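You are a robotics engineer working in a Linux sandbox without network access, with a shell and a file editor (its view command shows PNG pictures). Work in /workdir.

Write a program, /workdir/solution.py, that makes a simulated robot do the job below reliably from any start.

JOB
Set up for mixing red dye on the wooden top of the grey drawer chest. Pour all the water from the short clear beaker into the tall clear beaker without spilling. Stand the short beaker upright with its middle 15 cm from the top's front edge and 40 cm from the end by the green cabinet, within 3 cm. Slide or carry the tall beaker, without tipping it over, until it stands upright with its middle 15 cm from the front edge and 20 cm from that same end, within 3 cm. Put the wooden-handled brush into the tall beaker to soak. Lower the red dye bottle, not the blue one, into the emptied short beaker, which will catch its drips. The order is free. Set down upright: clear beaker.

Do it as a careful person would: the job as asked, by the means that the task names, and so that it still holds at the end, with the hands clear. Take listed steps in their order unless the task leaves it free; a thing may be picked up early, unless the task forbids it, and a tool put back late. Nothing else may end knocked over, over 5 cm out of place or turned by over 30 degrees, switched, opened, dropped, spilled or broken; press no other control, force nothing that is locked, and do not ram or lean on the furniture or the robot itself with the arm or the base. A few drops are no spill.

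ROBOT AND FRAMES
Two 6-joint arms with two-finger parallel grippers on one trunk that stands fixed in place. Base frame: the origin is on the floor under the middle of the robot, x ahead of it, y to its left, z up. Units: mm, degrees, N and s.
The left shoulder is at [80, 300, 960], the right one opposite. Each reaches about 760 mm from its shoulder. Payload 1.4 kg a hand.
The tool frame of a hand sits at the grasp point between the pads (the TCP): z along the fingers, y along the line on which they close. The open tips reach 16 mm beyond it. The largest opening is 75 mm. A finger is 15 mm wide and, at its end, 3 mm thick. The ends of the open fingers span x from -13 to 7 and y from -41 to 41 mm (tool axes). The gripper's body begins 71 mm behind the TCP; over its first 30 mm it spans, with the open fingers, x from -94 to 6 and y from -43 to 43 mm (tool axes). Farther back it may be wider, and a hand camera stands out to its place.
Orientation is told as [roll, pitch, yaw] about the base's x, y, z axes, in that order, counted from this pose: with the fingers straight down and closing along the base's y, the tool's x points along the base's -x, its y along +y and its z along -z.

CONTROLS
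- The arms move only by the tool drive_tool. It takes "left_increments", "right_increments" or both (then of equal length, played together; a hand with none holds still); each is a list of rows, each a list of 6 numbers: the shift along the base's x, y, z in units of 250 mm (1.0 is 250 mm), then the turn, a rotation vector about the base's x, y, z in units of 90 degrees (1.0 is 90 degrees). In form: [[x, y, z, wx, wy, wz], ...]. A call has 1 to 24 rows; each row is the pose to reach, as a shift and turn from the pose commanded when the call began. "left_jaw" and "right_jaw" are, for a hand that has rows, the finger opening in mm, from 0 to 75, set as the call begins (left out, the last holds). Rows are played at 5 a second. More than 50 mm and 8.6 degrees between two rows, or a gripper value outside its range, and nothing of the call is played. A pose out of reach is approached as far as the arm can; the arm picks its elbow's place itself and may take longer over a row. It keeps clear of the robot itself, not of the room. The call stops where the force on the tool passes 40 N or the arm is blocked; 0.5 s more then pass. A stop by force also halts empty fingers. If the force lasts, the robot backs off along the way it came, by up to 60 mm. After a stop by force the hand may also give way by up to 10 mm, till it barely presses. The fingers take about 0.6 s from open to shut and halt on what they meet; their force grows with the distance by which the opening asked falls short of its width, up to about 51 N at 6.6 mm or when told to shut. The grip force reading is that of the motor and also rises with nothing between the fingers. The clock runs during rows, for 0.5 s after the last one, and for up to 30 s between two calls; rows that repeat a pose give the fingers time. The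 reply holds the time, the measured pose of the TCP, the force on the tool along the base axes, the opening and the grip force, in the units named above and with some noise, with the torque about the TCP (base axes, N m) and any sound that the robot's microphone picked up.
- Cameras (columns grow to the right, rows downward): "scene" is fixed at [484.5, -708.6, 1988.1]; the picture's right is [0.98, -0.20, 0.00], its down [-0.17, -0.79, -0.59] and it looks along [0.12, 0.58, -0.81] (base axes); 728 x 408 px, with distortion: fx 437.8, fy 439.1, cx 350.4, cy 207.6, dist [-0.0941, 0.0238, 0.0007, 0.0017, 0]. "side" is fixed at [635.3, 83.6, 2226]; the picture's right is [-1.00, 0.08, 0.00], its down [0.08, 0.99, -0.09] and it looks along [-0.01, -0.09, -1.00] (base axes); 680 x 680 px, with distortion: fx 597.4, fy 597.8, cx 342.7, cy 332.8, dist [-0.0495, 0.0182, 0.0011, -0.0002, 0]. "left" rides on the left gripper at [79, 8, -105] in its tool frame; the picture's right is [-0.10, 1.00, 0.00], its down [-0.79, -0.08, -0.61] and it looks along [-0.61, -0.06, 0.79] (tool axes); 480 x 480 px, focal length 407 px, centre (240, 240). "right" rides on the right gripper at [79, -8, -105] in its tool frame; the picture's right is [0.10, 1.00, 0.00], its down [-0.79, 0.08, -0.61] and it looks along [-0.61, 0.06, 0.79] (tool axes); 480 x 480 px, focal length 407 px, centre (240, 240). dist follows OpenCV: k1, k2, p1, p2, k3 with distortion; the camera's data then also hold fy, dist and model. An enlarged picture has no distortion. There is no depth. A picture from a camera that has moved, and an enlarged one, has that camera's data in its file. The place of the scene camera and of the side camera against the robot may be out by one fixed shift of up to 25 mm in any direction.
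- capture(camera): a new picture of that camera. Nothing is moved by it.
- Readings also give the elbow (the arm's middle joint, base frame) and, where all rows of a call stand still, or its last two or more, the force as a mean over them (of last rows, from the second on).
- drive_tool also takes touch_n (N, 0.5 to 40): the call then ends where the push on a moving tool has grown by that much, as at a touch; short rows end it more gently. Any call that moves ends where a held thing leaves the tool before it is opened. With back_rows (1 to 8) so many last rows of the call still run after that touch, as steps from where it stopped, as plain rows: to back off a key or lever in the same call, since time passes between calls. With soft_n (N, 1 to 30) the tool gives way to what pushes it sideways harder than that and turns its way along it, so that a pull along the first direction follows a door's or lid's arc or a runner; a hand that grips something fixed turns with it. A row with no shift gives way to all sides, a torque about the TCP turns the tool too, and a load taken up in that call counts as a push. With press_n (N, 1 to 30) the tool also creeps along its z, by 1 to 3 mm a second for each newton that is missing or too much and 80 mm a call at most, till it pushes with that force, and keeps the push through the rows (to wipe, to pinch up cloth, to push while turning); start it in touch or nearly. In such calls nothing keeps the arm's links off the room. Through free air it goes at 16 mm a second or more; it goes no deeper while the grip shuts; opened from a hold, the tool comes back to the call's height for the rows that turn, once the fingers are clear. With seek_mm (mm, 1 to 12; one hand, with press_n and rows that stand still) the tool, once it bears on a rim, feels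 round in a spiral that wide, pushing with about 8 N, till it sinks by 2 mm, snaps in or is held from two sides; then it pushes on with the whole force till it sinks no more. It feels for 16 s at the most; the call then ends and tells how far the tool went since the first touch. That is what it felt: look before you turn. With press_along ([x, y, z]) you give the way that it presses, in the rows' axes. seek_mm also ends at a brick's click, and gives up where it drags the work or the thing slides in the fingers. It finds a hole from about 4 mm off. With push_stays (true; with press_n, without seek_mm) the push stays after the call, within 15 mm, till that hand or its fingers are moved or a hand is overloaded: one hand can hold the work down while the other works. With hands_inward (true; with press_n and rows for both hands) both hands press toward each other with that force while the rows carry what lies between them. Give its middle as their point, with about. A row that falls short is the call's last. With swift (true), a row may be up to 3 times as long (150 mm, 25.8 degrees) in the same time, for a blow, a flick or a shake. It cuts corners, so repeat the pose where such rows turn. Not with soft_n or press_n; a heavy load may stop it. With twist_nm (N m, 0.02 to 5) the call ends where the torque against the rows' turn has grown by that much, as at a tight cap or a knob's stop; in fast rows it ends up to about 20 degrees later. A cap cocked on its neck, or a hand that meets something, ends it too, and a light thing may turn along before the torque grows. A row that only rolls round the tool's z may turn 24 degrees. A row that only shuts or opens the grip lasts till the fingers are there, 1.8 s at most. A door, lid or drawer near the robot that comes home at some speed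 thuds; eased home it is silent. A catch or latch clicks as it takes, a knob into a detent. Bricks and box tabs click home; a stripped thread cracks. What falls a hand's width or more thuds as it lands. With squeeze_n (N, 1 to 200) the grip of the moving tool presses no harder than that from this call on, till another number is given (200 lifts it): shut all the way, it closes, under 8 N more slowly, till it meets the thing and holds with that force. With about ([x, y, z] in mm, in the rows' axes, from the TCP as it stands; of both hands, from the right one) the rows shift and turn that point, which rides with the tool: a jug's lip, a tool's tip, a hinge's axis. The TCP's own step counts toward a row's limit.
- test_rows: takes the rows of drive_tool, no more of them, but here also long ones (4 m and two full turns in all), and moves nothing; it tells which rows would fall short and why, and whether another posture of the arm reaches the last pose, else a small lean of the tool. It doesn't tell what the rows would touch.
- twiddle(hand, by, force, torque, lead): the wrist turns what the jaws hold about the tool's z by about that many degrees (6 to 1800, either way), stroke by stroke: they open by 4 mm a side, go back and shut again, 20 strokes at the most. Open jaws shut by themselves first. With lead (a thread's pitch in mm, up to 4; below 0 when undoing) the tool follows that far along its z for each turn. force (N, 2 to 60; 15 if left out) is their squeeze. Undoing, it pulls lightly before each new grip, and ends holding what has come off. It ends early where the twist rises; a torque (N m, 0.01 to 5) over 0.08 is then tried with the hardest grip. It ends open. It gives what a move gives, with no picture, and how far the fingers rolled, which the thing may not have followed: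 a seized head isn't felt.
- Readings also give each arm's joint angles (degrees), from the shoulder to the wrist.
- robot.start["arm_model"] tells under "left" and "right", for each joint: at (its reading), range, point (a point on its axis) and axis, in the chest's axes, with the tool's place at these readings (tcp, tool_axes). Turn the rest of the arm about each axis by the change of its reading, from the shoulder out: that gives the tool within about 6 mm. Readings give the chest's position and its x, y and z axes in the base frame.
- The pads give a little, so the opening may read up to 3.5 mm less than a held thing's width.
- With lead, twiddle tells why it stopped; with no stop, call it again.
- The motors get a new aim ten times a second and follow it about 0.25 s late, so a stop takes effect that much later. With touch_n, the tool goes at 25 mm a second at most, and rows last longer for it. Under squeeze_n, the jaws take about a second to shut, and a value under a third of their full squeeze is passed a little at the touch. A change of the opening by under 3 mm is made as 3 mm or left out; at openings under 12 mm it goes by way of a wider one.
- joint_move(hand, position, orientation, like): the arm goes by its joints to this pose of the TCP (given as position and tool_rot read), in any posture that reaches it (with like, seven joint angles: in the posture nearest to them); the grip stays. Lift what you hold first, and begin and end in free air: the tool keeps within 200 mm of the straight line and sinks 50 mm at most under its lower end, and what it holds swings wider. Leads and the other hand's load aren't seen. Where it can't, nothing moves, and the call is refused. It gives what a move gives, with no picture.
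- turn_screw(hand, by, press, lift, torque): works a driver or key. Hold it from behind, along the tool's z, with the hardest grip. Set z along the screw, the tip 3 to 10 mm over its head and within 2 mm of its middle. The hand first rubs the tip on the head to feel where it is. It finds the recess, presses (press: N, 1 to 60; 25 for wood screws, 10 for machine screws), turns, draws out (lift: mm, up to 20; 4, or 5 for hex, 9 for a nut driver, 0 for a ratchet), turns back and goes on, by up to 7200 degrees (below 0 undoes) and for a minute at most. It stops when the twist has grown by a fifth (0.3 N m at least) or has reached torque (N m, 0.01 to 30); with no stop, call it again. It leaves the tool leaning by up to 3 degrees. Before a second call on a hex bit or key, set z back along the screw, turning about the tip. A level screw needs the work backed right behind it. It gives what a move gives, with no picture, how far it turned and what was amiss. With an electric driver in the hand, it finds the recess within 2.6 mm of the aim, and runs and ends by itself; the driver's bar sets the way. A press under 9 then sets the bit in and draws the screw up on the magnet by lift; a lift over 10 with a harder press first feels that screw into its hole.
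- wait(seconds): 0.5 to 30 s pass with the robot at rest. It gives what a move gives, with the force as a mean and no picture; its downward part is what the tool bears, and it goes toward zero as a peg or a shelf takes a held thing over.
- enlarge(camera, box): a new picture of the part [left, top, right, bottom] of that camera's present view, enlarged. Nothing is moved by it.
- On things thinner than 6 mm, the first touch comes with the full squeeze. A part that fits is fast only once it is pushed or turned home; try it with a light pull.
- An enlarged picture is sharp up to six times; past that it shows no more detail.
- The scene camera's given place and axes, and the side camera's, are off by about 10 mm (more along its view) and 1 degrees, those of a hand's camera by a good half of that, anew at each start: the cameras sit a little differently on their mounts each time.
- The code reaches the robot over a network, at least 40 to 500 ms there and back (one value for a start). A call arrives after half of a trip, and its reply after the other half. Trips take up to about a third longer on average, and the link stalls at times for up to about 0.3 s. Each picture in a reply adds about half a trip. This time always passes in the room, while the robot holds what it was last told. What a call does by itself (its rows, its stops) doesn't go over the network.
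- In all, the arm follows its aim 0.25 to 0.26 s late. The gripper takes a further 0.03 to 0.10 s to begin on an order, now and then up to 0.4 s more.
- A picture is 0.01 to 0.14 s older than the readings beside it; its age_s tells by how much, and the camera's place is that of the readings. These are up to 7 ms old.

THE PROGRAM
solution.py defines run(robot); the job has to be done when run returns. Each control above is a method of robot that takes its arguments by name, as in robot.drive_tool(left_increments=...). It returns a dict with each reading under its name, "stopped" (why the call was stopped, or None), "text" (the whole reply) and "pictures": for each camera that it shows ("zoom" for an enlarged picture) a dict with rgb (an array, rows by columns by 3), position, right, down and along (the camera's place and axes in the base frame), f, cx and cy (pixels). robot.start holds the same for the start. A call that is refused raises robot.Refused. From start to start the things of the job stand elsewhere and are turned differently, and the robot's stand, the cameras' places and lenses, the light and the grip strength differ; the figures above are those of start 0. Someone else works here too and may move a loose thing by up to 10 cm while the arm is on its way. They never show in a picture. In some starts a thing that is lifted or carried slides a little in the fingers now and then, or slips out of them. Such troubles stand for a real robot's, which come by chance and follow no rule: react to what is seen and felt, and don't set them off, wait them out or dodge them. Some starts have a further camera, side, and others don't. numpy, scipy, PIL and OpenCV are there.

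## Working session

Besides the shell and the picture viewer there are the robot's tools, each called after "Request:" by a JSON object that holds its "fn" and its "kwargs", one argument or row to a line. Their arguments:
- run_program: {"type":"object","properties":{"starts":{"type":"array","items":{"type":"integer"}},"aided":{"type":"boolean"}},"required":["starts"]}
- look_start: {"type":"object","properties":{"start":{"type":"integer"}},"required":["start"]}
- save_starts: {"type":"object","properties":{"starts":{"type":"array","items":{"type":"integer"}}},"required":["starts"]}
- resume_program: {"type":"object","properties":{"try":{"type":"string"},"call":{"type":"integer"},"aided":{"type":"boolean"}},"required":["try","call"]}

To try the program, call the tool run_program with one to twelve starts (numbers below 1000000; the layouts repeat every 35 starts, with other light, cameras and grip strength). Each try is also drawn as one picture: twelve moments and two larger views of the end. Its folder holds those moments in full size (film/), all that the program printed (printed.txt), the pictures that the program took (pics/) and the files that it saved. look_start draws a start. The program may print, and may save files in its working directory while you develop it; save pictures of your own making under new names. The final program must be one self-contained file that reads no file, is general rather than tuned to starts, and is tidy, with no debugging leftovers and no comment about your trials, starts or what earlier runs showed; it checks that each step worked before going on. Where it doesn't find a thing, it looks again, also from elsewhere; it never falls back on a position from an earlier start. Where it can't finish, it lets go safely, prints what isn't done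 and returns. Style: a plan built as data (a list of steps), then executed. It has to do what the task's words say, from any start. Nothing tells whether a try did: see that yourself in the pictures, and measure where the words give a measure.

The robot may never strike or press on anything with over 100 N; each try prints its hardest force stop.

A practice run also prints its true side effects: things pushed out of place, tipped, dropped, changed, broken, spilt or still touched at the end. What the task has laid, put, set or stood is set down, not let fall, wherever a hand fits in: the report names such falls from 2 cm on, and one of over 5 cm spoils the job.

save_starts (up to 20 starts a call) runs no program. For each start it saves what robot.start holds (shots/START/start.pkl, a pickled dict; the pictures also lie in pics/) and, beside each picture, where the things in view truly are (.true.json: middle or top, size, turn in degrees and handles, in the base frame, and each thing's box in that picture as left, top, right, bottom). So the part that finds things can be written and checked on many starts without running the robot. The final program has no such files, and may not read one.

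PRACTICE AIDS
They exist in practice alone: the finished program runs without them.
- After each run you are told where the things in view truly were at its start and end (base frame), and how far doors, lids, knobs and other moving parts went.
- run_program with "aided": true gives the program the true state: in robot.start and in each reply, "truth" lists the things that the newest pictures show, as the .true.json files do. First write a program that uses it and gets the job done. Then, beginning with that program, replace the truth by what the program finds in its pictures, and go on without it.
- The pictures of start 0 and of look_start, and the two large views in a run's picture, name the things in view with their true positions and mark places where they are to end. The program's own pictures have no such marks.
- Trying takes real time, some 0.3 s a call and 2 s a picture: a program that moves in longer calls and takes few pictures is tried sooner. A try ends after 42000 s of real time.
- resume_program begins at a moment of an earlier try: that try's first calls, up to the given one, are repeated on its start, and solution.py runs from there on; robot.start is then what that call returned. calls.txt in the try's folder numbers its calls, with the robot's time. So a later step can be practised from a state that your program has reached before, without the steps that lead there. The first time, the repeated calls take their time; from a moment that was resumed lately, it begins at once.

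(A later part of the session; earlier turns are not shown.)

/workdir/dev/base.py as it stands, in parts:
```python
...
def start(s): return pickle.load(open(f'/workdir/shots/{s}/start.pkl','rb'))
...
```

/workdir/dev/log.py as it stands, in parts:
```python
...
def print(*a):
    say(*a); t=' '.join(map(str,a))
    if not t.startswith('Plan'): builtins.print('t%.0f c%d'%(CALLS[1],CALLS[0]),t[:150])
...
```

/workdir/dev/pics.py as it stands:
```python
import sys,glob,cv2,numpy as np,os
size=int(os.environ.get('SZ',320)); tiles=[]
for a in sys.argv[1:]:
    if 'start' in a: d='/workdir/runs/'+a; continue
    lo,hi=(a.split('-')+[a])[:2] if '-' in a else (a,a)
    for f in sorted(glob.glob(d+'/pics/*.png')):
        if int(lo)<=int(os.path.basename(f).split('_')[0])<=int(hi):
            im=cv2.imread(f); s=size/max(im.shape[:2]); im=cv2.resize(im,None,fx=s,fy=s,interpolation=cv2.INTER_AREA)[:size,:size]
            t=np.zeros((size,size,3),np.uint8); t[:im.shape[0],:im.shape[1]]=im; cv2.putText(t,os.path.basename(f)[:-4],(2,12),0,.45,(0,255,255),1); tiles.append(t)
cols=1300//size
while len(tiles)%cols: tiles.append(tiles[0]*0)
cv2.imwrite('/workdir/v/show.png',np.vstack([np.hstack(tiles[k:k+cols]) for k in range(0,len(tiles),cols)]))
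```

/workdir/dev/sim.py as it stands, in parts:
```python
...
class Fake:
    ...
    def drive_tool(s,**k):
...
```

View /workdir/v/show.png

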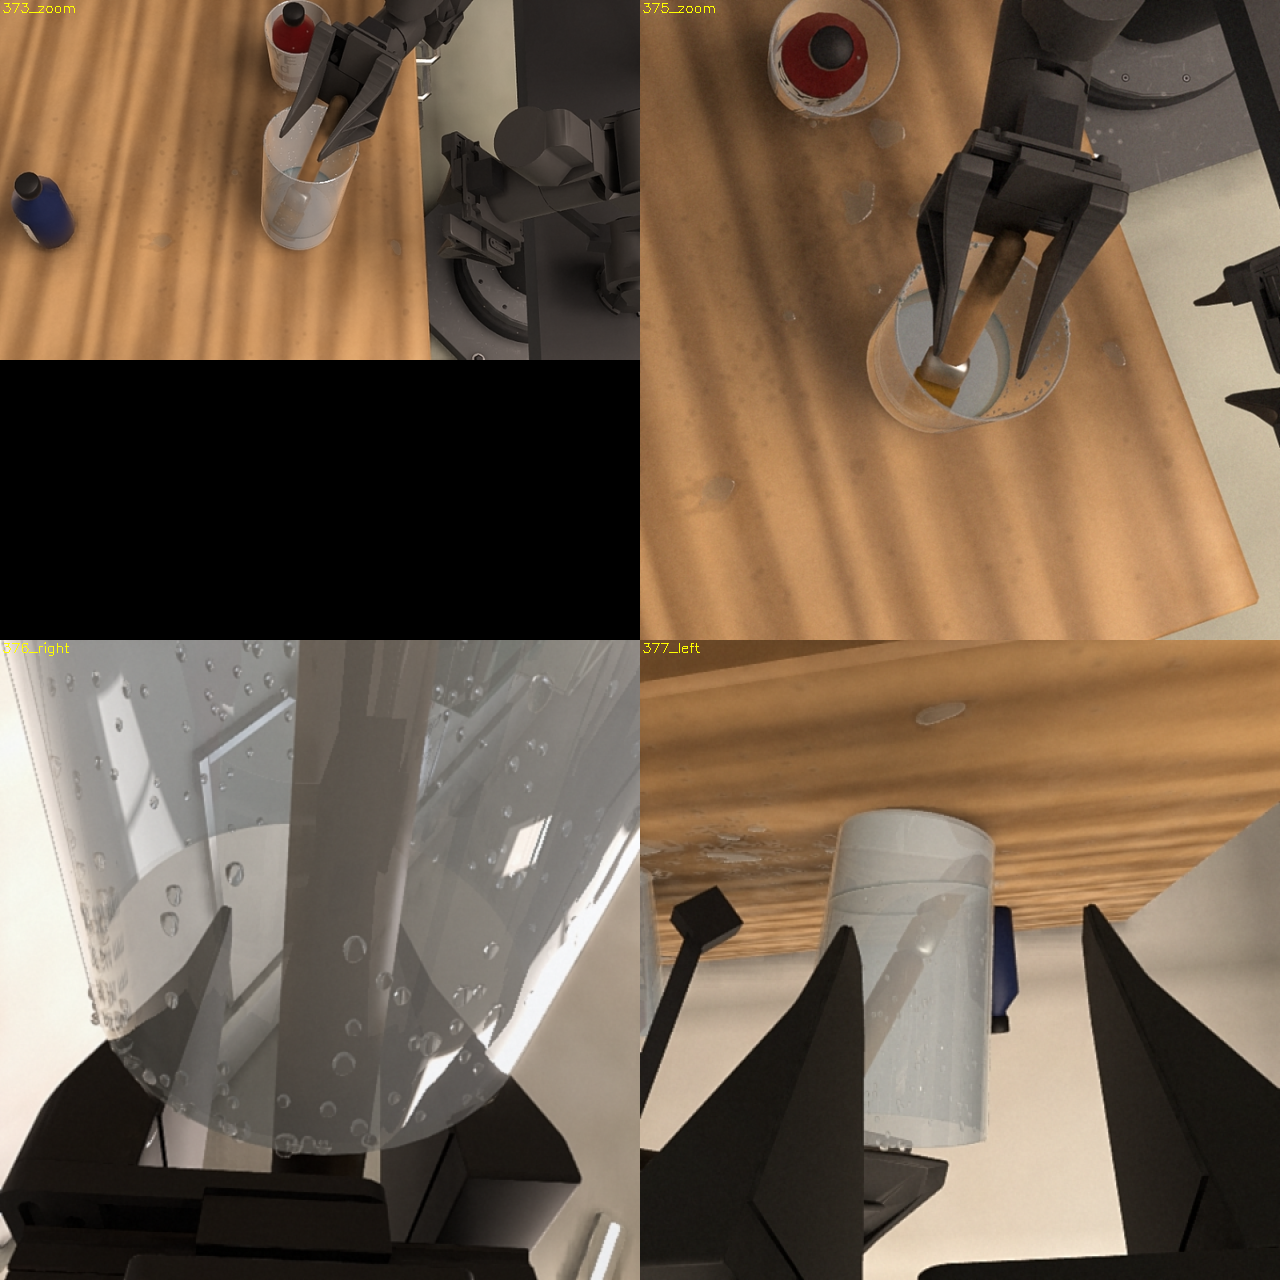

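```bash
cd /workdir; cat src/20_plan.py
```

```text
# --------------------------------------------------------------------------- planning

IMPOSSIBLE, EASY_COST, STEP_COST = 1e4, 18.0, 12.0
EASY_REACH = 600.0
JAW = {TALL: 40.0, SHORT: 38.0, RED: 56.0, BRUSH: 44.0}
BRUSH_GRIP = 167.0
CARRY_HEIGHT = {TALL: 15.0, SHORT: 13.0, RED: 18.0, BRUSH: 25.0}
FALL_COST = {TALL: 1.5, SHORT: 1.5, RED: 0.8, BRUSH: 0.3}
SPINS = np.arange(0.0, 360.0, 10.0)
LEANS = np.array([0.0, -4.0, 4.0, -8.0, 8.0, -12.0, 12.0])
LEAN_COSTS = LEANS ** 2 / 3
LOOK_AT = {TALL: 125.0, SHORT: 75.0, RED: 100.0, BRUSH: 60.0}

# The short beaker's tilt, and how far its lip then lies inside and above the tall rim.
POUR_CURVE = np.array([(0, -24, 38), (15, -4, 49), (30, 16, 58), (45, 28, 52), (60, 32, 40),
                       (75, 34, 31), (90, 36, 27), (104, 38, 30)], float)


def strain(side, scene, tools, jaw, target=None, load=None, on_top=False):
    """A cost for each tool pose, rising as the joint limits or obstacles come near.

    The fingers may touch the target. load is (name, its pose in the tool frame). With
    on_top the fingers and the load may touch the top as well.
    """
    shape = tools.shape[:-2]
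    tools = tools.reshape(-1, 4, 4)
    slack, elbow, forearm_end = posture(side, tools)
    cost = np.full(len(tools), IMPOSSIBLE)
    reached = slack > 0.5
    if not reached.any():
        return cost.reshape(shape)
    tools, elbow, forearm_end = tools[reached], elbow[reached], forearm_end[reached]
    share = np.linspace(0, 1, 5)[None, :, None]
    forearm = elbow[:, None] * share + forearm_end[:, None] * (1 - share)
    free = finger_spheres(jaw)
    if load:
        carried = transform(load[1], surface(load[0]))
        free = np.concatenate([free, np.pad(carried, ((0, 0), (0, 1)))])
    gap = np.min([
        scene.gap(side, forearm, 42.0),
        scene.gap(side, transform(tools, HAND_SPHERES[:, :3]), HAND_SPHERES[:, 3]),
        scene.without(target).gap(side, transform(tools, free[:, :3]), free[:, 3], not on_top),
    ], axis=0)
    cost[reached] = np.where(gap < 3, IMPOSSIBLE,
                             (np.maximum(28 + scene.doubt - gap, 0) / 5) ** 2
                             + (np.maximum(8 - slack[reached], 0) / 1.5) ** 2)
    return cost.reshape(shape)


def grips(name, container, filled):
    """The ways to hold a thing, filled with water or not, that goes into this container or
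    into none: tool poses in its frame, and a cost for each."""
    if name in BEAKERS:
        pitch, hand = mixes([*range(25, 70, 3), *range(70, 79, 2)], (-1, 1))
        # A long, level finger would wedge the curved wall out of the pinch. At the edge of
        # reach the wall is pinched short of its side, which swings the beaker nearer.
        length = np.interp(pitch, (30, 45, 60), (46, 39, 33))
        depth = length / 2 * np.cos(np.radians(pitch)) + np.interp(pitch, (46, 64), (0, 4))
        early = np.interp(pitch, (70, 78), (0, 20))
        wall = np.sqrt((radius_at(name, HEIGHT[name] - depth) - 3) ** 2 - early ** 2)
        tools = (shift(-9 - early, hand * wall, HEIGHT[name] - depth) @ turn("x", -3.0 * hand)
                 @ turn("y", -pitch) @ FINGERS_DOWN @ shift(-7.0, 0.0, length / 2 - 16))
        shallow = np.maximum(pitch - (53 if filled else 56), 0) / 2
        return tools, (1 + filled) * (np.maximum(pitch - 38, 0) / 8) ** 2 + shallow ** 2
    if name == BRUSH:
        pitch, height, flip = mixes(np.arange(55, 116, 5), [BRUSH_GRIP], [0])
        if not container:
            pitch, height, flip = mixes((60, 75, 90, 105, 120), (80, 115, 150), (0, 180))
        tools = (shift(0.0, 0.0, height) @ turn("y", -pitch) @ FINGERS_DOWN
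                 @ shift(0.0, 0.0, -7.0) @ turn("z", flip))
        return tools, ((pitch - 82) / 15) ** 2
    pitch = np.arange(30.0, 96, 5)
    tools = (shift(0.0, 0.0, HEIGHT[name] - 8.5) @ turn("y", -pitch) @ FINGERS_DOWN
             @ shift(1.0, 0.0, -4.0))
    return tools, ((pitch - 50) / 20) ** 2


def hovering(name, things, grip):
    """The tool poses from which a grip is closed in on, and to which it is left."""
    if name in BEAKERS:
        return things @ shift(-8.0, 0.0, 12 - 44 * grip[..., 2, 2]) @ grip
    if name == BRUSH:
        return shift(0.0, 0.0, 12.0) @ things @ grip @ shift(0.0, 0.0, -30.0)
    return things @ shift(-30.0, 0.0, 6.0) @ grip


def backed_off(side, scene, tool, jaw):
    """A tool pose in reach that lifts the fingers off whatever they were at."""
    back, nod = mixes((25, 10), range(-15, 16, 5))
    tools = shift(0.0, 0.0, 20.0) @ tool @ shift(0.0, 0.0, -back) @ turn("y", nod)
    return tools[np.argmin(strain(side, scene, tools, jaw) + (nod / 6) ** 2)]


def lookout(side, scene, name, grip):
    """A tool pose like the grip, from which the hand's camera has the thing in full view."""
    pitch = lean(grip @ FINGERS_DOWN)
    spin, nod, distance = mixes(range(-40, 41, 20), range(-10, 31, 10), range(175, 266, 30))
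    aim = transform(scene.things[name], [(0, 0, LOOK_AT[name])])[0]
    tools = turn("z", spin) @ moved(grip, -grip[:3, 3]) @ turn("y", nod)
    tools = shift(*aim) @ tools @ shift(*-(HAND_CAMERA + distance[:, None] * HAND_SIGHT).T)
    cost = (strain(side, scene, tools, JAW[name]) + (spin / 18) ** 2 + ((distance - 235) / 30) ** 2
            + (nod / 14) ** 2 + (np.maximum(pitch - nod - 52, 0) / 8) ** 2)
    return tools[np.argmin(cost)]


def pouring(tall, facing, hand, tilts):
    """The short beaker's poses at these tilts. It is held on the side `hand` (+1: its
    y side), and its x axis keeps the direction `facing`."""
    inside, above = (np.interp(tilts, POUR_CURVE[:, 0], POUR_CURVE[:, k]) for k in (1, 2))
    lip = shift(0.0, hand * (radius_at(TALL, HEIGHT[TALL]) - inside), HEIGHT[TALL] + above)
    from_lip = shift(0.0, hand * radius_at(SHORT, HEIGHT[SHORT]), -HEIGHT[SHORT])
    return shift(*tall[:3, 3]) @ turn("z", facing) @ lip @ turn("x", hand * tilts) @ from_lip


def awkwardness(side, things):
    """A small cost for reaching round a thing instead of straight at it."""
    outward = unit((things[..., :3, 3] - SHOULDERS[side]) * [1, 1, 0])
    return 6 * (1 - (outward * things[..., :3, 0]).sum(-1))


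def attitudes(name, pose):
    """A thing's pose spun about its own axis, which changes nothing but where a grip
    comes from, and a cost for each spin."""
    if lean(pose) > 45:
        roll = np.arange(-20.0, 21, 5)
        return unrolled(name, pose) @ turn("z", roll), (roll / 5) ** 2
    return pose @ turn("z", SPINS), np.zeros(len(SPINS))


def lift_height(name, container):
    return CARRY_HEIGHT[name] + (HEIGHT[container] - FLOOR_THICKNESS if container else 0)


def grip_costs(side, scene, name, tools, place, container):
    """The costs (spins, grips) of taking a thing from a place or of putting it there, and
    the thing's pose for each spin."""
    poses, spin_cost = attitudes(name, place)
    things = poses[:, None]
    path = np.stack([things @ tools, hovering(name, things, tools),
                     shift(0.0, 0.0, lift_height(name, container)) @ things @ tools])
    cost = strain(side, scene.with_thing(name, place), path, JAW[name], container or name,
                  on_top=True).max(0)
    return cost + spin_cost[:, None] + (lean(place) < 45) * awkwardness(side, things), poses


def pour_costs(side, scene, tools):
    """The costs (facings, grips) of emptying the held short beaker into the tall one, which
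    is best done from the side on which it stood."""
    cost = np.empty((len(SPINS), len(tools)))
    others, tall = scene.without(SHORT), scene.things[TALL]
    near_side = unit((scene.things[SHORT] - tall)[:2, 3])
    for k, grip in enumerate(tools):
        things = pouring(tall, SPINS[:, None], np.sign(grip[1, 3]), POUR_CURVE[:, 0])
        cost[:, k] = (strain(side, others, things @ grip, 10.0, TALL, (SHORT, inverse(grip))).max(1)
                      + awkwardness(side, things[:, 0])
                      + 7 * (1 - unit((things[:, 0] - tall)[:, :2, 3]) @ near_side))
    return cost


@dataclass
class Step:
    """Take a thing, empty it on the way if so told, and put it at its goal or, with aside,
    at that pose in the top's frame."""
    name: str
    pour: bool = False
    aside: np.ndarray = None

    @property
    def container(self):
        return CONTAINERS.get(self.name) if self.aside is None else None

    def place(self, scene):
        return scene.goal(self.name) if self.aside is None else scene.top @ self.aside

    def outcome(self, scene):
        return replace(scene.with_thing(self.name, self.place(scene)),
                       poured=scene.poured or self.pour)

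    def __str__(self):
        if self.aside is not None:
            return f"set the {self.name} aside"
        if self.container:
            return f"put the {self.name} into the {self.container}"
        return self.pour * "pour the water and " + f"stand the {self.name} at its place"


@dataclass
class Way:
    """How a step is done: the arm, the grip, and the thing's pose spun to suit it."""
    cost: float
    side: str = None
    grip: np.ndarray = None
    source: np.ndarray = None


def open_steps(scene):
    """The steps of the job that are still to do."""
    done = {TALL: scene.is_placed(TALL), SHORT: scene.is_placed(SHORT) and scene.poured,
            RED: scene.is_placed(SHORT) and scene.container_of(RED),
            BRUSH: scene.container_of(BRUSH)}
    return [Step(name, pour=name == SHORT and not scene.poured) for name in done if not done[name]]


def is_ready(scene, step):
    """Whether all that must come before a step is done, and its place is free."""
    if step.name not in scene.things or step.pour and TALL not in scene.things:
        return False
    if step.container:
        return scene.poured and scene.is_placed(step.container)
    if {SHORT: scene.contents(SHORT), BRUSH: scene.container_of(BRUSH)}.get(step.name):
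        return False
    return room(step.name, step.place(scene), scene.without(step.name).things.items()) > 10


def likeness(poses, other):
    """1 for equal poses, falling off as they differ by 30 mm or 12 degrees."""
    change = poses - other
    return np.exp(-(change[..., :3, 3] ** 2).sum(-1) / 30 ** 2
                  - (change[..., :3, :3] ** 2).sum((-1, -2)) / (2 * np.radians(12) ** 2))


def choose_way(scene, step, sides=tuple(SHOULDERS)):
    """The way with the least strain. It leaves room for the load to turn in the fingers,
    and keeps away from grips that came to nothing."""
    name, best = step.name, Way(IMPOSSIBLE)
    if not is_ready(scene, step):
        return best
    filled = scene.is_filled(name)
    tools, grip_cost = grips(name, step.container, filled)
    neighbours = likeness(tools, tools[:, None]) ** 2
    for side in sides:
        put = grip_costs(side, scene, name, tools, step.place(scene), step.container)[0].min(0)
        if put.min() >= best.cost:
            continue
        pick, sources = grip_costs(side, scene, name, tools, scene.things[name],
                                   scene.container_of(name))
        pick += sum(6 * likeness(sources[:, None] @ tools, way.source @ way.grip)
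                    + 4 * likeness(tools, way.grip) for way in scene.failures if way.side == side)
        cost = STEP_COST + 5 * (filled and not step.pour) + grip_cost + pick.min(0)
        if step.pour:
            hopeful = (neighbours * (cost + put < best.cost)).max(1) > 0.3
            put[hopeful] += pour_costs(side, scene, tools[hopeful]).min(0)
        cost += put + (neighbours * np.minimum(put, 6)).max(1)
        k = np.argmin(cost)
        if cost[k] < best.cost:
            best = Way(cost[k], side, tools[k], sources[np.argmin(pick[:, k])])
    return best


def best_order(scene):
    """The cheapest order of the open steps, with its cost. Steps that can't be done are
    left out, at a high cost."""
    todo = open_steps(scene)
    orders = [(IMPOSSIBLE * len(todo), [])]
    for step in todo:
        cost = choose_way(scene, step).cost
        if cost < IMPOSSIBLE:
            later_cost, later = best_order(step.outcome(scene))
            orders.append((cost + later_cost, [step, *later]))
    return min(orders, key=lambda order: order[0])


def remoteness(place):
    """How far a place lies beyond the easy reach of both arms."""
    return max(min(apart(place, shift(*point)) for point in SHOULDERS.values()) - EASY_REACH, 0)


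def free_spots(scene, name):
    """Poses in the top's frame where a thing is in nobody's way."""
    rests = [np.eye(4)]
    if name == BRUSH:
        rests = [lying(name, direction) @ shift(0.0, 0.0, -HEIGHT[name] / 2)
                 for direction in (25.0, 155.0)]
    taken = list(scene.without(name).things.items())
    if name in CONTAINERS:
        taken += [(other, scene.goal(other)) for other in GOALS]
    spacing = 45 if name in BEAKERS else 65
    spots = [shift(x, y, 0.0) @ rest for x in np.arange(85.0, 950, spacing)
             for y in np.arange(90.0, 420, spacing) for rest in rests]
    return [spot for spot in spots if transform(spot, surface(name))[:, :2].min() > 30
            and not (name in GOALS and apart(scene.top @ spot, scene.goal(name)) < 45)
            and not remoteness(scene.top @ spot) and room(name, scene.top @ spot, taken) > 35]


def aside_steps(scene, name):
    """The most promising steps that set a thing aside, for the other arm or for later."""
    later = scene
    if name in CONTAINERS:
        later = scene.with_thing(TALL, scene.goal(TALL)).with_thing(SHORT, scene.goal(SHORT))
    rated = []
    for spot in free_spots(scene, name):
        step = Step(name, aside=spot)
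        cost = choose_way(scene, step).cost
        if cost < IMPOSSIBLE:
            rated.append((cost + choose_way(step.outcome(later), Step(name)).cost, cost, step))
    chosen = []
    for _, cost, step in sorted(rated, key=lambda entry: entry[0]):
        if all(apart(step.aside, other.aside) > 100 for _, other in chosen):
            chosen.append((cost, step))
    return chosen[:5 if name in BEAKERS else 3]


def make_plan(scene):
    """The list of steps that does the rest of the job with the least strain."""
    opening, scene = [], replace(scene, doubt=0.0)
    cost, steps = best_order(scene)
    while cost > EASY_COST * len(steps) and len(opening) < 3:
        trials = [(aside_cost, aside, *best_order(aside.outcome(scene)))
                  for name in JAW if name in scene.things
                  for aside_cost, aside in aside_steps(scene, name)]
        better = [trial for trial in trials if trial[0] + trial[2] < cost]
        if not better:
            break
        _, aside, cost, steps = min(better, key=lambda trial: trial[0] + trial[2])
        opening.append(aside)
        scene = aside.outcome(scene)
    return opening + steps
```

```bash
cd /workdir; cat src/10_geom.py
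```

```text
"""Set up for mixing red dye on the drawer chest.

Both beakers are wider than the jaws, so they are pinched by the wall; the bottle is
taken by its cap and the brush by the end of its handle. The fixed cameras find the top
and the things on it, a hand's camera guides each grip. Units are mm and degrees; a pose
is a 4 x 4 matrix in the base frame.
"""
import re
from contextlib import suppress
from copy import copy
from dataclasses import dataclass, replace

import cv2
import numpy as np
from scipy.spatial.transform import Rotation

# ---------------------------------------------------------------------------- the job

# The top's frame starts at its front corner by the green cabinet: x runs along the
# front edge and y towards the wall.
TOP_HEIGHT = 920.0
TOP_SIZE = (1060.0, 640.0)
TOP_THICKNESS = 20.0
TALL, SHORT, RED, BLUE, BRUSH = ("tall beaker", "short beaker", "red bottle", "blue bottle",
                                 "brush")
BEAKERS = (TALL, SHORT)
GOALS = {TALL: (200.0, 150.0), SHORT: (400.0, 150.0)}
GOAL_TOLERANCE, GOAL_TOLERANCE_IN_USE = 19.0, 24.0
CONTAINERS = {RED: SHORT, BRUSH: TALL}
FLOOR_THICKNESS = 4.0

# A thing's frame starts at the middle of its foot (the brush's: of its bristles' end),
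# with z along its axis. Profiles list (z, radius).
BOTTLE_PROFILE = ((0, 25.5), (90, 25.5), (108, 11), (114, 11), (114.1, 13), (130, 13))
PROFILES = {
    TALL: ((0, 42.5), (150, 50)),
    SHORT: ((0, 34), (100, 40)),
    RED: BOTTLE_PROFILE,
    BLUE: BOTTLE_PROFILE,
    BRUSH: ((0, 14), (58, 14), (58.1, 8.5), (183, 8.5), (188, 4)),
}
HEIGHT = {name: profile[-1][0] for name, profile in PROFILES.items()}
LYING_AXIS_HEIGHT = {BRUSH: 8.0, RED: 25.5}

# --------------------------------------------------------------------------- geometry

UP = np.array([0.0, 0.0, 1.0])
FINGERS_DOWN = np.diag([-1.0, 1.0, -1.0, 1.0])


def shift(x, y, z):
    """Translation(s); the arguments broadcast."""
    offset = np.stack(np.broadcast_arrays(x, y, z), -1)
    pose = np.broadcast_to(np.eye(4), offset.shape[:-1] + (4, 4)).copy()
    pose[..., :3, 3] = offset
    return pose


def turn(axis, degrees):
    """Rotation(s) about the axis 'x', 'y' or 'z'."""
    i, j = {"x": (1, 2), "y": (2, 0), "z": (0, 1)}[axis]
    angle = np.radians(degrees)
    pose = np.broadcast_to(np.eye(4), np.shape(angle) + (4, 4)).copy()
    pose[..., i, i] = pose[..., j, j] = np.cos(angle)
    pose[..., j, i] = np.sin(angle)
    pose[..., i, j] = -np.sin(angle)
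    return pose


def moved(pose, offset, spin=(0.0, 0.0, 0.0)):
    """The pose shifted, and turned about its own origin, in base axes."""
    result = pose.copy()
    result[:3, :3] = Rotation.from_rotvec(spin, degrees=True).as_matrix() @ pose[:3, :3]
    result[:3, 3] += offset
    return result


def difference(start, end):
    """The shift and the rotation vector that lead from one pose to another."""
    spin = Rotation.from_matrix(end[:3, :3] @ start[:3, :3].T).as_rotvec(degrees=True)
    return end[:3, 3] - start[:3, 3], spin


def between(start, end, step, turn_step):
    """Evenly spaced poses after start, up to and including end."""
    offset, spin = difference(start, end)
    count = int(max(np.linalg.norm(offset) / step, np.linalg.norm(spin) / turn_step)) + 1
    share = np.arange(1, count + 1)[:, None] / count
    poses = shift(*(start[:3, 3] + share * offset).T)
    poses[:, :3, :3] = (Rotation.from_rotvec(share * spin, degrees=True).as_matrix()
                        @ start[:3, :3])
    return poses


def along(waypoints, step, turn_step):
    return np.concatenate([between(a, b, step, turn_step)
                           for a, b in zip(waypoints, waypoints[1:])])


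def transform(pose, points):
    """Points (n, 3) under a pose or a stack of poses."""
    return (np.asarray(points, float) @ np.swapaxes(pose[..., :3, :3], -1, -2)
            + pose[..., None, :3, 3])


def inverse(pose):
    return np.linalg.inv(pose)


def unit(vectors):
    return vectors / np.maximum(np.linalg.norm(vectors, axis=-1, keepdims=True), 1e-9)


def limited(vector, most):
    return vector * most / max(np.linalg.norm(vector), most)


def ramp(value, low, high):
    return np.clip((value - low) / (high - low), 0, 1)


def heading(vector):
    return np.degrees(np.arctan2(vector[1], vector[0]))


def lean(pose):
    """The angle between a thing's axis and the vertical."""
    return np.degrees(np.arccos(np.clip(pose[2, 2], -1, 1)))


def untwisted(pose, like):
    """A round thing's pose, spun about its own axis to agree best with another."""
    return pose @ turn("z", heading(pose[:3, :3].T @ like[:3, 0]))


def apart(a, b):
    """The level distance between the origins of two poses."""
    return np.linalg.norm(a[:2, 3] - b[:2, 3])


def lying(name, direction):
    """A thing flat on the ground, its axis pointing that way from its foot at the origin."""
    return shift(0.0, 0.0, LYING_AXIS_HEIGHT[name]) @ turn("z", direction) @ turn("y", 90.0)


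def unrolled(name, pose):
    """A lying thing's pose, spun about its own axis to the way in which it lies flat."""
    return untwisted(pose, lying(name, heading(pose[:, 2])))


def mixes(*ranges):
    """All mixes of one value from each range, as one row for each range."""
    return np.reshape(np.meshgrid(*ranges), (len(ranges), -1)).astype(float)


def circle(radius, z, count):
    angle = np.arange(count) * 2 * np.pi / count
    return np.stack([radius * np.cos(angle), radius * np.sin(angle), np.full(count, z)], 1)


def radius_at(name, z):
    return np.interp(z, *np.transpose(PROFILES[name]))


# ------------------------------------------------------------------ reach and clearance

SHOULDERS = {"left": np.array([60.0, 300.0, 960.0]), "right": np.array([60.0, -300.0, 960.0])}
UPPER_ARM, FOREARM, FOREARM_SET, SHOULDER_OFFSET, WRIST_LINK = 264.0, 252.2, 13.75, 20.0, 74.0
TCP_FROM_WRIST = np.array([44.0, 0.0, 166.3])

# In the tool frame: the hand's camera, and a line of sight that passes the fingertips.
HAND_CAMERA = np.array([79.0, 0.0, -105.0])
HAND_SIGHT = np.array([-0.39, 0.0, 0.92])

REST = {side: shift(285.0, shoulder[1], 1020.0) @ turn("y", -50.0) @ FINGERS_DOWN
        for side, shoulder in SHOULDERS.items()}


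def posture(side, tools):
    """For tool poses (n, 4, 4): the degrees left to the nearest joint limit, and the
    places of the elbow and of the forearm's end."""
    wrist = tools[:, :3, 3] - tools[:, :3, :3] @ TCP_FROM_WRIST - SHOULDERS[side]
    outward = unit(wrist * [1, 1, 0])
    normal = np.cross(UP, outward)
    tool_x, tool_z = tools[:, :3, 0], tools[:, :3, 2]
    pitch = np.arctan2((tool_z * outward).sum(1), tool_z[:, 2]) % (2 * np.pi)
    link = outward * np.sin(pitch)[:, None] + UP * np.cos(pitch)[:, None]
    forearm_end = wrist - WRIST_LINK * link
    out, up = (forearm_end * outward).sum(1) - SHOULDER_OFFSET, forearm_end[:, 2]
    span = np.hypot(out, up)
    bend = np.arccos(np.clip((span ** 2 - UPPER_ARM ** 2 - FOREARM ** 2)
                             / (2 * UPPER_ARM * FOREARM), -1, 1))
    lift = np.arctan2(out, up) - np.arctan2(FOREARM * np.sin(bend),
                                            UPPER_ARM + FOREARM * np.cos(bend))
    swing = np.arcsin(np.clip((tool_z * normal).sum(1), -1, 1))
    roll = np.arccos(np.clip((np.cross(normal, link) * tool_x).sum(1), -1, 1))
    camera = transform(tools, [HAND_CAMERA])[:, 0] - SHOULDERS[side]
    slack = np.min([
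        np.linalg.norm(np.maximum(camera, (-np.inf, -np.inf, 0)), axis=1) - 105,
        100 - np.abs(np.degrees(np.arctan2(wrist[:, 1], wrist[:, 0]))),
        np.degrees(lift) + 70,
        170 - FOREARM_SET - np.degrees(bend),
        (UPPER_ARM + FOREARM - span) / 2,
        88 - np.abs(np.degrees(pitch - lift - bend) - FOREARM_SET),
        75 - np.abs(np.degrees(swing)),
        118 - np.degrees(roll),
    ], axis=0)
    elbow = (outward * (SHOULDER_OFFSET + UPPER_ARM * np.sin(lift))[:, None]
             + UP * UPPER_ARM * np.cos(lift)[:, None])
    return slack, elbow + SHOULDERS[side], forearm_end + SHOULDERS[side]


def finger_spheres(jaw):
    """Rows of (x, y, z, radius) in the tool frame."""
    one = ((-1, 2, 10, 6), (-2, 3, -6, 8), (-5, 8, -28, 12), (-9, 12, -54, 16),
           (-32, 8, -44, 15), (-58, 8, -62, 14))
    return np.array([(x, sign * (jaw / 2 + y), z, r) for x, y, z, r in one for sign in (-1, 1)])


HAND_SPHERES = np.array(
    [(x, y, -90, 21) for x in (-14, -44, -74) for y in (-27, 0, 27)]
    + [(-44, 0, -125, 36), (-44, 0, -166, 40), (10, 0, -125, 10), (35, 0, -120, 10),
       (58, 0, -115, 12), (84, 0, -112, 22)], float)


def surface(name):
    """Points all over a thing, in its frame."""
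    levels = np.linspace(0, HEIGHT[name], int(HEIGHT[name] / 30) + 2)
    return np.concatenate([circle(radius_at(name, z), z, 12) for z in levels])


def distance_to(name, pose, points):
    """The distance of points from a thing, taken as solid; negative inside."""
    local = (points - pose[:3, 3]) @ pose[:3, :3]
    z = local[..., 2]
    side = np.hypot(local[..., 0], local[..., 1]) - radius_at(name, z)
    end = np.maximum(z - HEIGHT[name], -z)
    return (np.hypot(np.maximum(side, 0), np.maximum(end, 0))
            + np.minimum(np.maximum(side, end), 0))


def room(name, pose, others):
    """How far a thing in this pose is from the nearest of others, given as (name, pose)."""
    body = transform(pose, surface(name))
    return min((distance_to(*other, body).min() for other in others), default=np.inf)


def arm_spheres(side, tool, jaw):
    """Spheres that amply fill a whole arm, as rows of (x, y, z, radius) in the base frame."""
    _, (elbow,), (forearm_end,) = posture(side, tool[None])
    wrist = transform(tool, [-TCP_FROM_WRIST])[0]
    across = unit(np.cross(UP, wrist - SHOULDERS[side]))
    forearm_start = elbow + 60 * np.cross(unit(forearm_end - elbow), across)
    wrist_motor = wrist + 58 * np.cross(unit(wrist - forearm_end), across)
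    chain = [SHOULDERS[side], elbow, forearm_start, forearm_end, wrist, wrist_motor]
    links = np.linspace(chain[:-1], chain[1:], 8).reshape(-1, 3)
    hand = np.concatenate([HAND_SPHERES, finger_spheres(jaw)])
    return np.block([[transform(tool, hand[:, :3]), hand[:, 3:] + np.minimum(hand[:, 3:], 11)],
                     [links, np.full((len(links), 1), 48.0)]])


@dataclass
class Scene:
    """What is known: the top's pose, the poses of the things on it, whether the water is
    poured, by how much more than usual all these places may be off, and the ways that
    came to nothing."""
    top: np.ndarray
    things: dict
    poured: bool = False
    doubt: float = 0.0
    failures: tuple = ()

    def spot(self, x, y):
        """An upright pose on the top."""
        return shift(x, y, self.top[2, 3])

    def goal(self, name):
        """Where a thing is to end."""
        if name in CONTAINERS:
            return shift(*self.things[CONTAINERS[name]][:3, 3] + FLOOR_THICKNESS * UP)
        return self.top @ shift(*GOALS[name], 0.0)

    def container_of(self, name):
        container = CONTAINERS.get(name)
        if {name, container} <= set(self.things) and lean(self.things[name]) < 45:
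            if apart(self.things[name], self.things[container]) < radius_at(container, 0):
                return container
        return None

    def contents(self, name):
        return [other for other in self.things if name and self.container_of(other) == name]

    def is_filled(self, name):
        return name == (TALL if self.poured else SHORT)

    def is_placed(self, name):
        """Whether a beaker stands at its goal. One in use isn't moved again for a little."""
        in_use = self.is_filled(name) or self.contents(name)
        tolerance = GOAL_TOLERANCE_IN_USE if in_use else GOAL_TOLERANCE
        return name in self.things and apart(self.things[name], self.goal(name)) < tolerance

    def with_thing(self, name, pose):
        """The scene with a thing elsewhere, along with what stands in it."""
        carried = {other: moved(self.things[other], (pose - self.things[name])[:3, 3])
                   for other in self.contents(name)}
        return replace(self, things={**self.things, **carried, name: pose})

    def without(self, name):
        gone = [name, *self.contents(name)]
        return replace(self, things={n: pose for n, pose in self.things.items() if n not in gone})

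    def shifted(self, change):
        return replace(self, top=change @ self.top,
                       things={name: change @ pose for name, pose in self.things.items()})

    def gap(self, side, points, radii, floor=True):
        """The least gap from spheres (n, k) to the things, the wall, the cabinet, the
        other hand at rest and, if asked, the top."""
        local = (points - self.top[:3, 3]) @ self.top[:3, :3]
        other = REST["right" if side == "left" else "left"][:3, 3] - (90, 0, 0)
        gaps = [TOP_SIZE[1] - local[..., 1],
                np.maximum(local[..., 0] + 270, 130 - local[..., 1]),
                np.linalg.norm((points - other)[..., :2], axis=-1) - 120]
        gaps += [distance_to(name, pose, points) for name, pose in self.things.items()]
        if self.contents(TALL):  # the handle may lean out over any part of the rim
            gaps.append(distance_to(TALL, moved(self.things[TALL], 30 * UP), points))
        if floor:
            gaps.append(local[..., 2] + self.doubt)
        return (np.min(gaps, axis=0) - radii).min(axis=1)
```

```bash
cd /workdir; cat > dev/probe728.py <<'E'
import numpy as np
def look(robot,tag):
    p=robot.start['pictures'].get('scene') or robot.capture(camera='scene')['pictures']['scene']
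    d=np.array([440,250,1030.])-p['position']
    u=p['cx']+p['f']*d@p['right']/(d@p['along']); v=p['cy']+p['f']*d@p['down']/(d@p['along'])
    h=p['f']*130/(d@p['along'])
    r=robot.enlarge(camera='scene',box=[int(u-h),int(v-h),int(u+h),int(v+h)])
    r=robot.capture(camera='left')
    print(tag,[(t.get('name'),t.get('middle')) for t in r.get('truth',[]) if 'measuring' in str(t) or 'cement' in str(t)])
def show(r): print(r['right_position'],r['right_tool_rot'],r['right_force'],r['right_gripper_width'])
def run(robot):
    show(robot.start); look(robot,'sunk')
    show(robot.drive_tool(right_increments=[[0]*6]*5,right_jaw=44)); look(robot,'open')
    show(robot.drive_tool(right_increments=[[0,0,z/250,0,0,0] for z in (3,7,13,21,29,37,45,51,55,57)])); look(robot,'up')
E
cp dev/probe728.py solution.py
```

```text
(no output)
```

Request:
{"fn": "resume_program", "kwargs": {
  "try": "035_start728",
  "call": 326,
  "aided": true
}}

```text
start 728: the program ran to its end; ended at 595 s after 11 calls; force stops 0; side effects: measuring beaker is still touched; picture: runs/037_start728/film.png
truly, at the start (base frame, mm): rinse beaker middle [569.0, 23.0, 970.0], turned 123.0 degrees; measuring beaker middle [571.0, -157.0, 995.0], turned -126.0 degrees; pattern chest top top [645.0, -43.0, 920.0], turned -86.0 degrees; cement brush middle [409.0, -37.0, 928.0], turned 167.0 degrees; dye bottle middle [642.0, 166.0, 985.0], turned 168.0 degrees; counter pattern middle [522.0, -445.0, 921.0], turned -86.0 degrees; dye bottle middle [733.0, 310.0, 985.0], turned 94.0 degrees
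truly, at the end (base frame, mm): rinse beaker middle [471.0, 71.0, 970.0], turned 129.0 degrees; measuring beaker middle [454.0, 276.0, 995.0], turned -82.0 degrees; pattern chest top top [645.0, -43.0, 920.0], turned -86.0 degrees; cement brush middle [449.0, 268.0, 1012.0], turned 59.0 degrees; dye bottle middle [475.0, 71.0, 989.0], turned 135.0 degrees; dye bottle middle [733.0, 310.0, 985.0], turned 94.0 degrees
truly, parts that move: pattern chest size thirty-five drawer slides from 0 (shut) to 437 (open) mm: 0 at the start, 0 to 0 on the way, 0 at the end; pattern chest size thirty-six drawer slides from 0 (shut) to 437 (open) mm: 0 at the start, 0 to 0 on the way, 0 at the end; pattern chest size thirty-seven drawer slides from 0 (shut) to 437 (open) mm: 0 at the start, 0 to 0 on the way, 0 at the end
[450.0, 271.7, 1116.2] [-177.9, -65.1, -121.8] [0.2, 0.3, -0.2] 44.1
sunk [('measuring beaker', None), ('cement brush', None)]
[450.0, 271.7, 1116.2] [-177.9, -65.1, -121.8] [0.1, 0.9, 0.6] 44.1
open [('measuring beaker', None), ('cement brush', None)]
[455.9, 277.6, 1116.8] [-178.2, -66.7, -121.6] [2.8, 4.0, -3.2] 44.1
up [('measuring beaker', None), ('cement brush', None)]
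```

```bash
cd /workdir; cp solution_035.py solution.py; tail -14 runs/037_start728/calls.txt; ls runs/037_start728/pics/*.png; cd dev; SZ=430 python3 pics.py 037_start728 300-400
```

```text
324 585.4 s drive_tool
325 586.7 s drive_tool
326 588.2 s drive_tool
327 588.4 s capture
328 588.7 s enlarge
329 589.0 s capture
330 590.9 s drive_tool
331 591.0 s capture
332 591.4 s enlarge
333 591.6 s capture
334 594.4 s drive_tool
335 594.6 s capture
336 594.9 s enlarge
337 595.3 s capture
runs/037_start728/pics/367_scene.png
runs/037_start728/pics/368_zoom.png
runs/037_start728/pics/369_left.png
runs/037_start728/pics/371_scene.png
runs/037_start728/pics/372_zoom.png
runs/037_start728/pics/373_left.png
runs/037_start728/pics/375_scene.png
runs/037_start728/pics/376_zoom.png
runs/037_start728/pics/377_left.png
```

View /workdir/v/show.png

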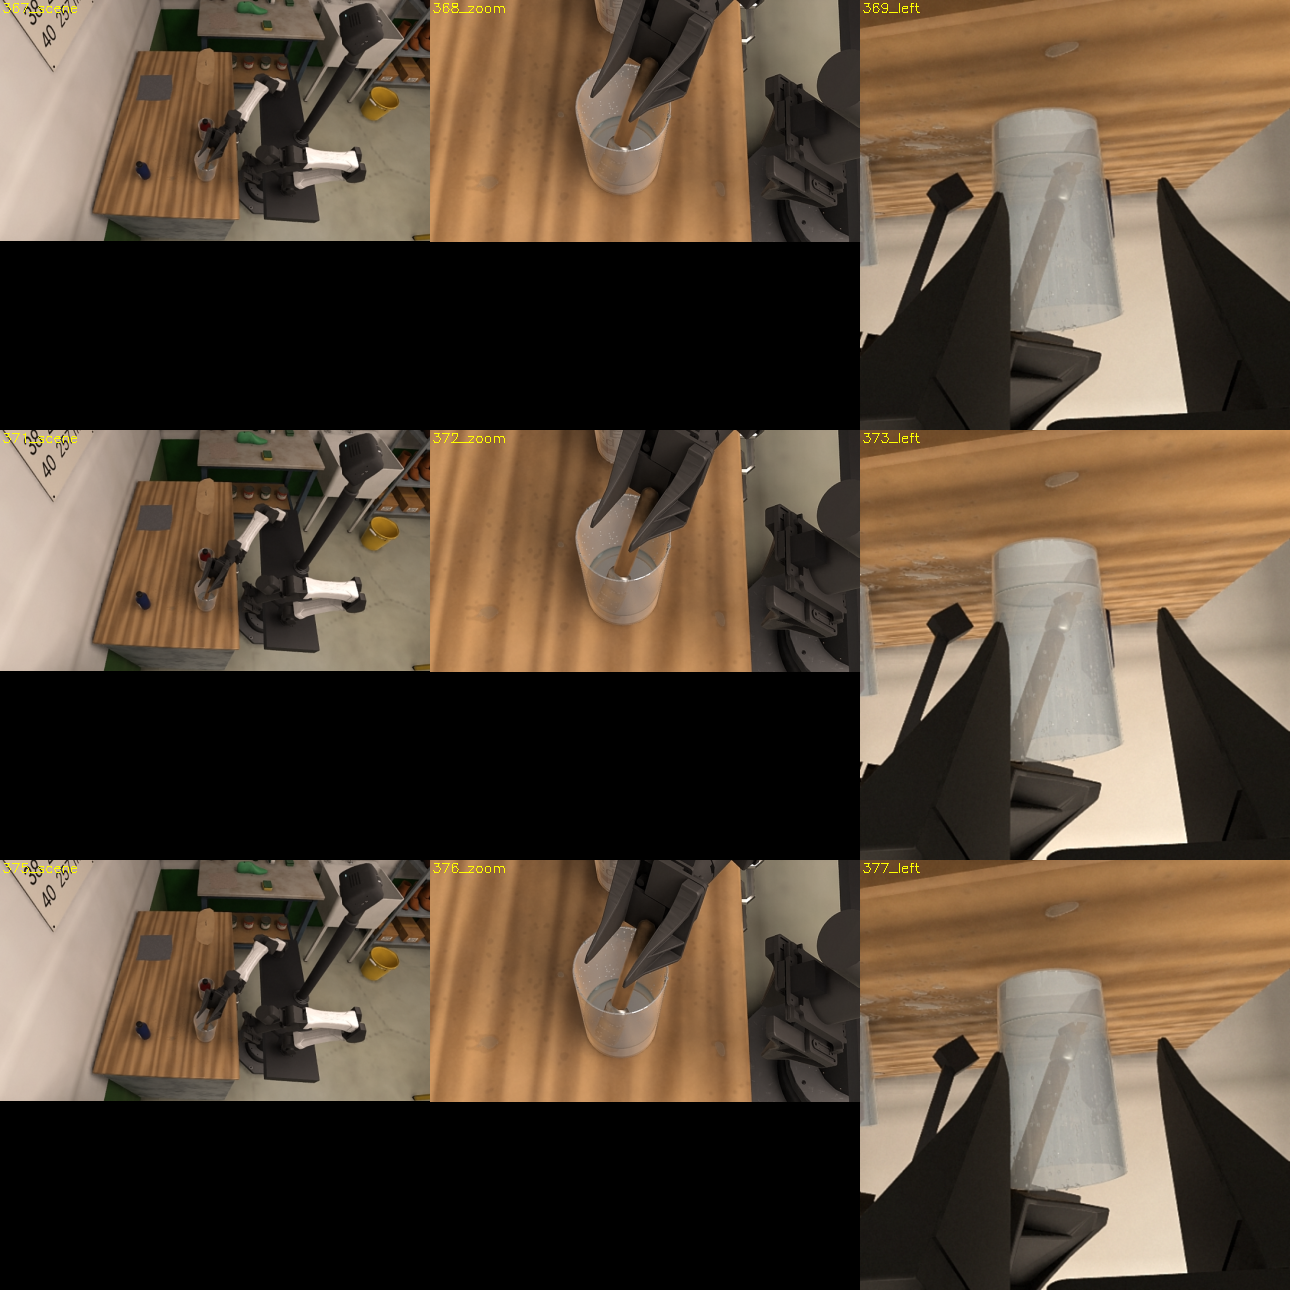

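```bash
cd /workdir; cat > dev/probe728.py <<'E'
import numpy as np
def show(r): print(r['right_position'],r['right_tool_rot'],r['right_force'],r['right_joint angles'], r['text'][:230].replace('\n',' | '))
def run(robot):
    print(robot.start['text'][:900]); 
    for k in range(6):
        show(robot.drive_tool(right_increments=[[0,0,z/250,0,0,0] for z in (5,10,15,20)]))
E
cp dev/probe728.py solution.py
```

```text
(no output)
```

Request:
{"fn": "resume_program", "kwargs": {
  "try": "035_start728",
  "call": 326
}}

```text
start 728: the program ran to its end; ended at 598 s after 6 calls; force stops 0; side effects: none; picture: runs/038_start728/film.png
truly, at the start (base frame, mm): rinse beaker middle [569.0, 23.0, 970.0], turned 123.0 degrees; measuring beaker middle [571.0, -157.0, 995.0], turned -126.0 degrees; pattern chest top top [645.0, -43.0, 920.0], turned -86.0 degrees; cement brush middle [409.0, -37.0, 928.0], turned 167.0 degrees; dye bottle middle [642.0, 166.0, 985.0], turned 168.0 degrees; counter pattern middle [522.0, -445.0, 921.0], turned -86.0 degrees; dye bottle middle [733.0, 310.0, 985.0], turned 94.0 degrees
truly, at the end (base frame, mm): rinse beaker middle [471.0, 71.0, 970.0], turned 129.0 degrees; measuring beaker middle [454.0, 276.0, 995.0], turned -82.0 degrees; pattern chest top top [645.0, -43.0, 920.0], turned -86.0 degrees; cement brush middle [450.0, 267.0, 1012.0], turned 60.0 degrees; dye bottle middle [475.0, 71.0, 989.0], turned 135.0 degrees; dye bottle middle [733.0, 310.0, 985.0], turned 94.0 degrees
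0.0]
right_gripper_width: 44.1
right_grasp_force: 0.1
right_joint angles: [54.2, 48.4, 0.0, 74.0, -57.5, 84.3, 1.7]
right_elbow: [187.0, -122.9, 1135.0]
right hand out of reach, approached as far as the arm can: row 1 (row 1: the arm can't take that pose from this posture; short by 0.0 mm and 5.0 degrees)
right joints allow a turn about the tool's z of: [110.0, -110.0]
chest posit
[451.2, 272.0, 1114.8] [-177.5, -62.6, -122.2] [-3.9, -5.1, 1.8] [54.2, 50.2, 0.0, 73.4, -61.1, 84.3, 1.7] clock: 589.7 | left_position: [286.0, 300.9, 1015.7] | left_tool_rot: [0.4, -49.1, -0.3] | left_force: [1.1, -1.1, 2.5] | left_wrist_torque: [-0.02, 0.01, 0.0] | left_gripper_width: 55.6 | left_grasp_force: 0.2 | left_joint angles: [-0.1, -46.3
[453.9, 275.6, 1114.8] [-177.8, -64.6, -122.0] [-1.8, -1.7, -1.2] [54.1, 50.1, 0.0, 71.7, -57.2, 84.3, 1.7] clock: 591.2 | left_position: [286.0, 300.9, 1015.7] | left_tool_rot: [0.4, -49.1, -0.3] | left_force: [0.6, -0.3, 1.9] | left_wrist_torque: [-0.04, 0.03, 0.04] | left_gripper_width: 55.6 | left_grasp_force: 0.1 | left_joint angles: [-0.1, -46.
[455.8, 277.5, 1117.8] [-178.1, -66.8, -121.7] [-0.6, -0.3, -2.9] [54.1, 49.2, 0.0, 70.4, -52.9, 84.3, 1.7] clock: 592.7 | left_position: [286.0, 300.9, 1015.7] | left_tool_rot: [0.4, -49.1, -0.3] | left_force: [0.8, -0.3, 2.6] | left_wrist_torque: [-0.01, 0.05, -0.01] | left_gripper_width: 55.6 | left_grasp_force: 0.1 | left_joint angles: [-0.1, -46
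[456.1, 278.2, 1139.4] [-178.1, -66.5, -121.7] [-1.0, 0.1, -2.6] [54.1, 48.2, 0.0, 67.5, -49.2, 84.2, 1.7] clock: 594.4 | left_position: [286.0, 300.9, 1015.7] | left_tool_rot: [0.4, -49.1, -0.3] | left_force: [1.3, -0.5, 1.5] | left_wrist_torque: [0.04, 0.06, 0.03] | left_gripper_width: 55.6 | left_grasp_force: 0.1 | left_joint angles: [-0.1, -46.3
[456.6, 278.2, 1159.4] [-178.1, -66.6, -121.7] [-0.9, -1.5, -2.9] [54.1, 47.4, 0.0, 64.3, -45.2, 84.2, 1.7] clock: 596.0 | left_position: [286.0, 300.9, 1015.7] | left_tool_rot: [0.4, -49.1, -0.4] | left_force: [1.5, -0.4, 1.9] | left_wrist_torque: [0.0, 0.03, -0.03] | left_gripper_width: 55.6 | left_grasp_force: 0.0 | left_joint angles: [-0.1, -46.3
[457.1, 278.5, 1180.4] [-178.1, -66.4, -121.7] [-2.8, -1.8, -2.9] [54.1, 47.0, 0.0, 60.3, -41.0, 84.2, 1.7] clock: 597.5 | left_position: [286.0, 300.9, 1015.7] | left_tool_rot: [0.4, -49.1, -0.3] | left_force: [1.3, -0.7, 2.6] | left_wrist_torque: [0.0, 0.03, -0.03] | left_gripper_width: 55.6 | left_grasp_force: 0.0 | left_joint angles: [-0.1, -46.3
```

```bash
cd /workdir; cp solution_035.py solution.py
```

```text
(no output)
```

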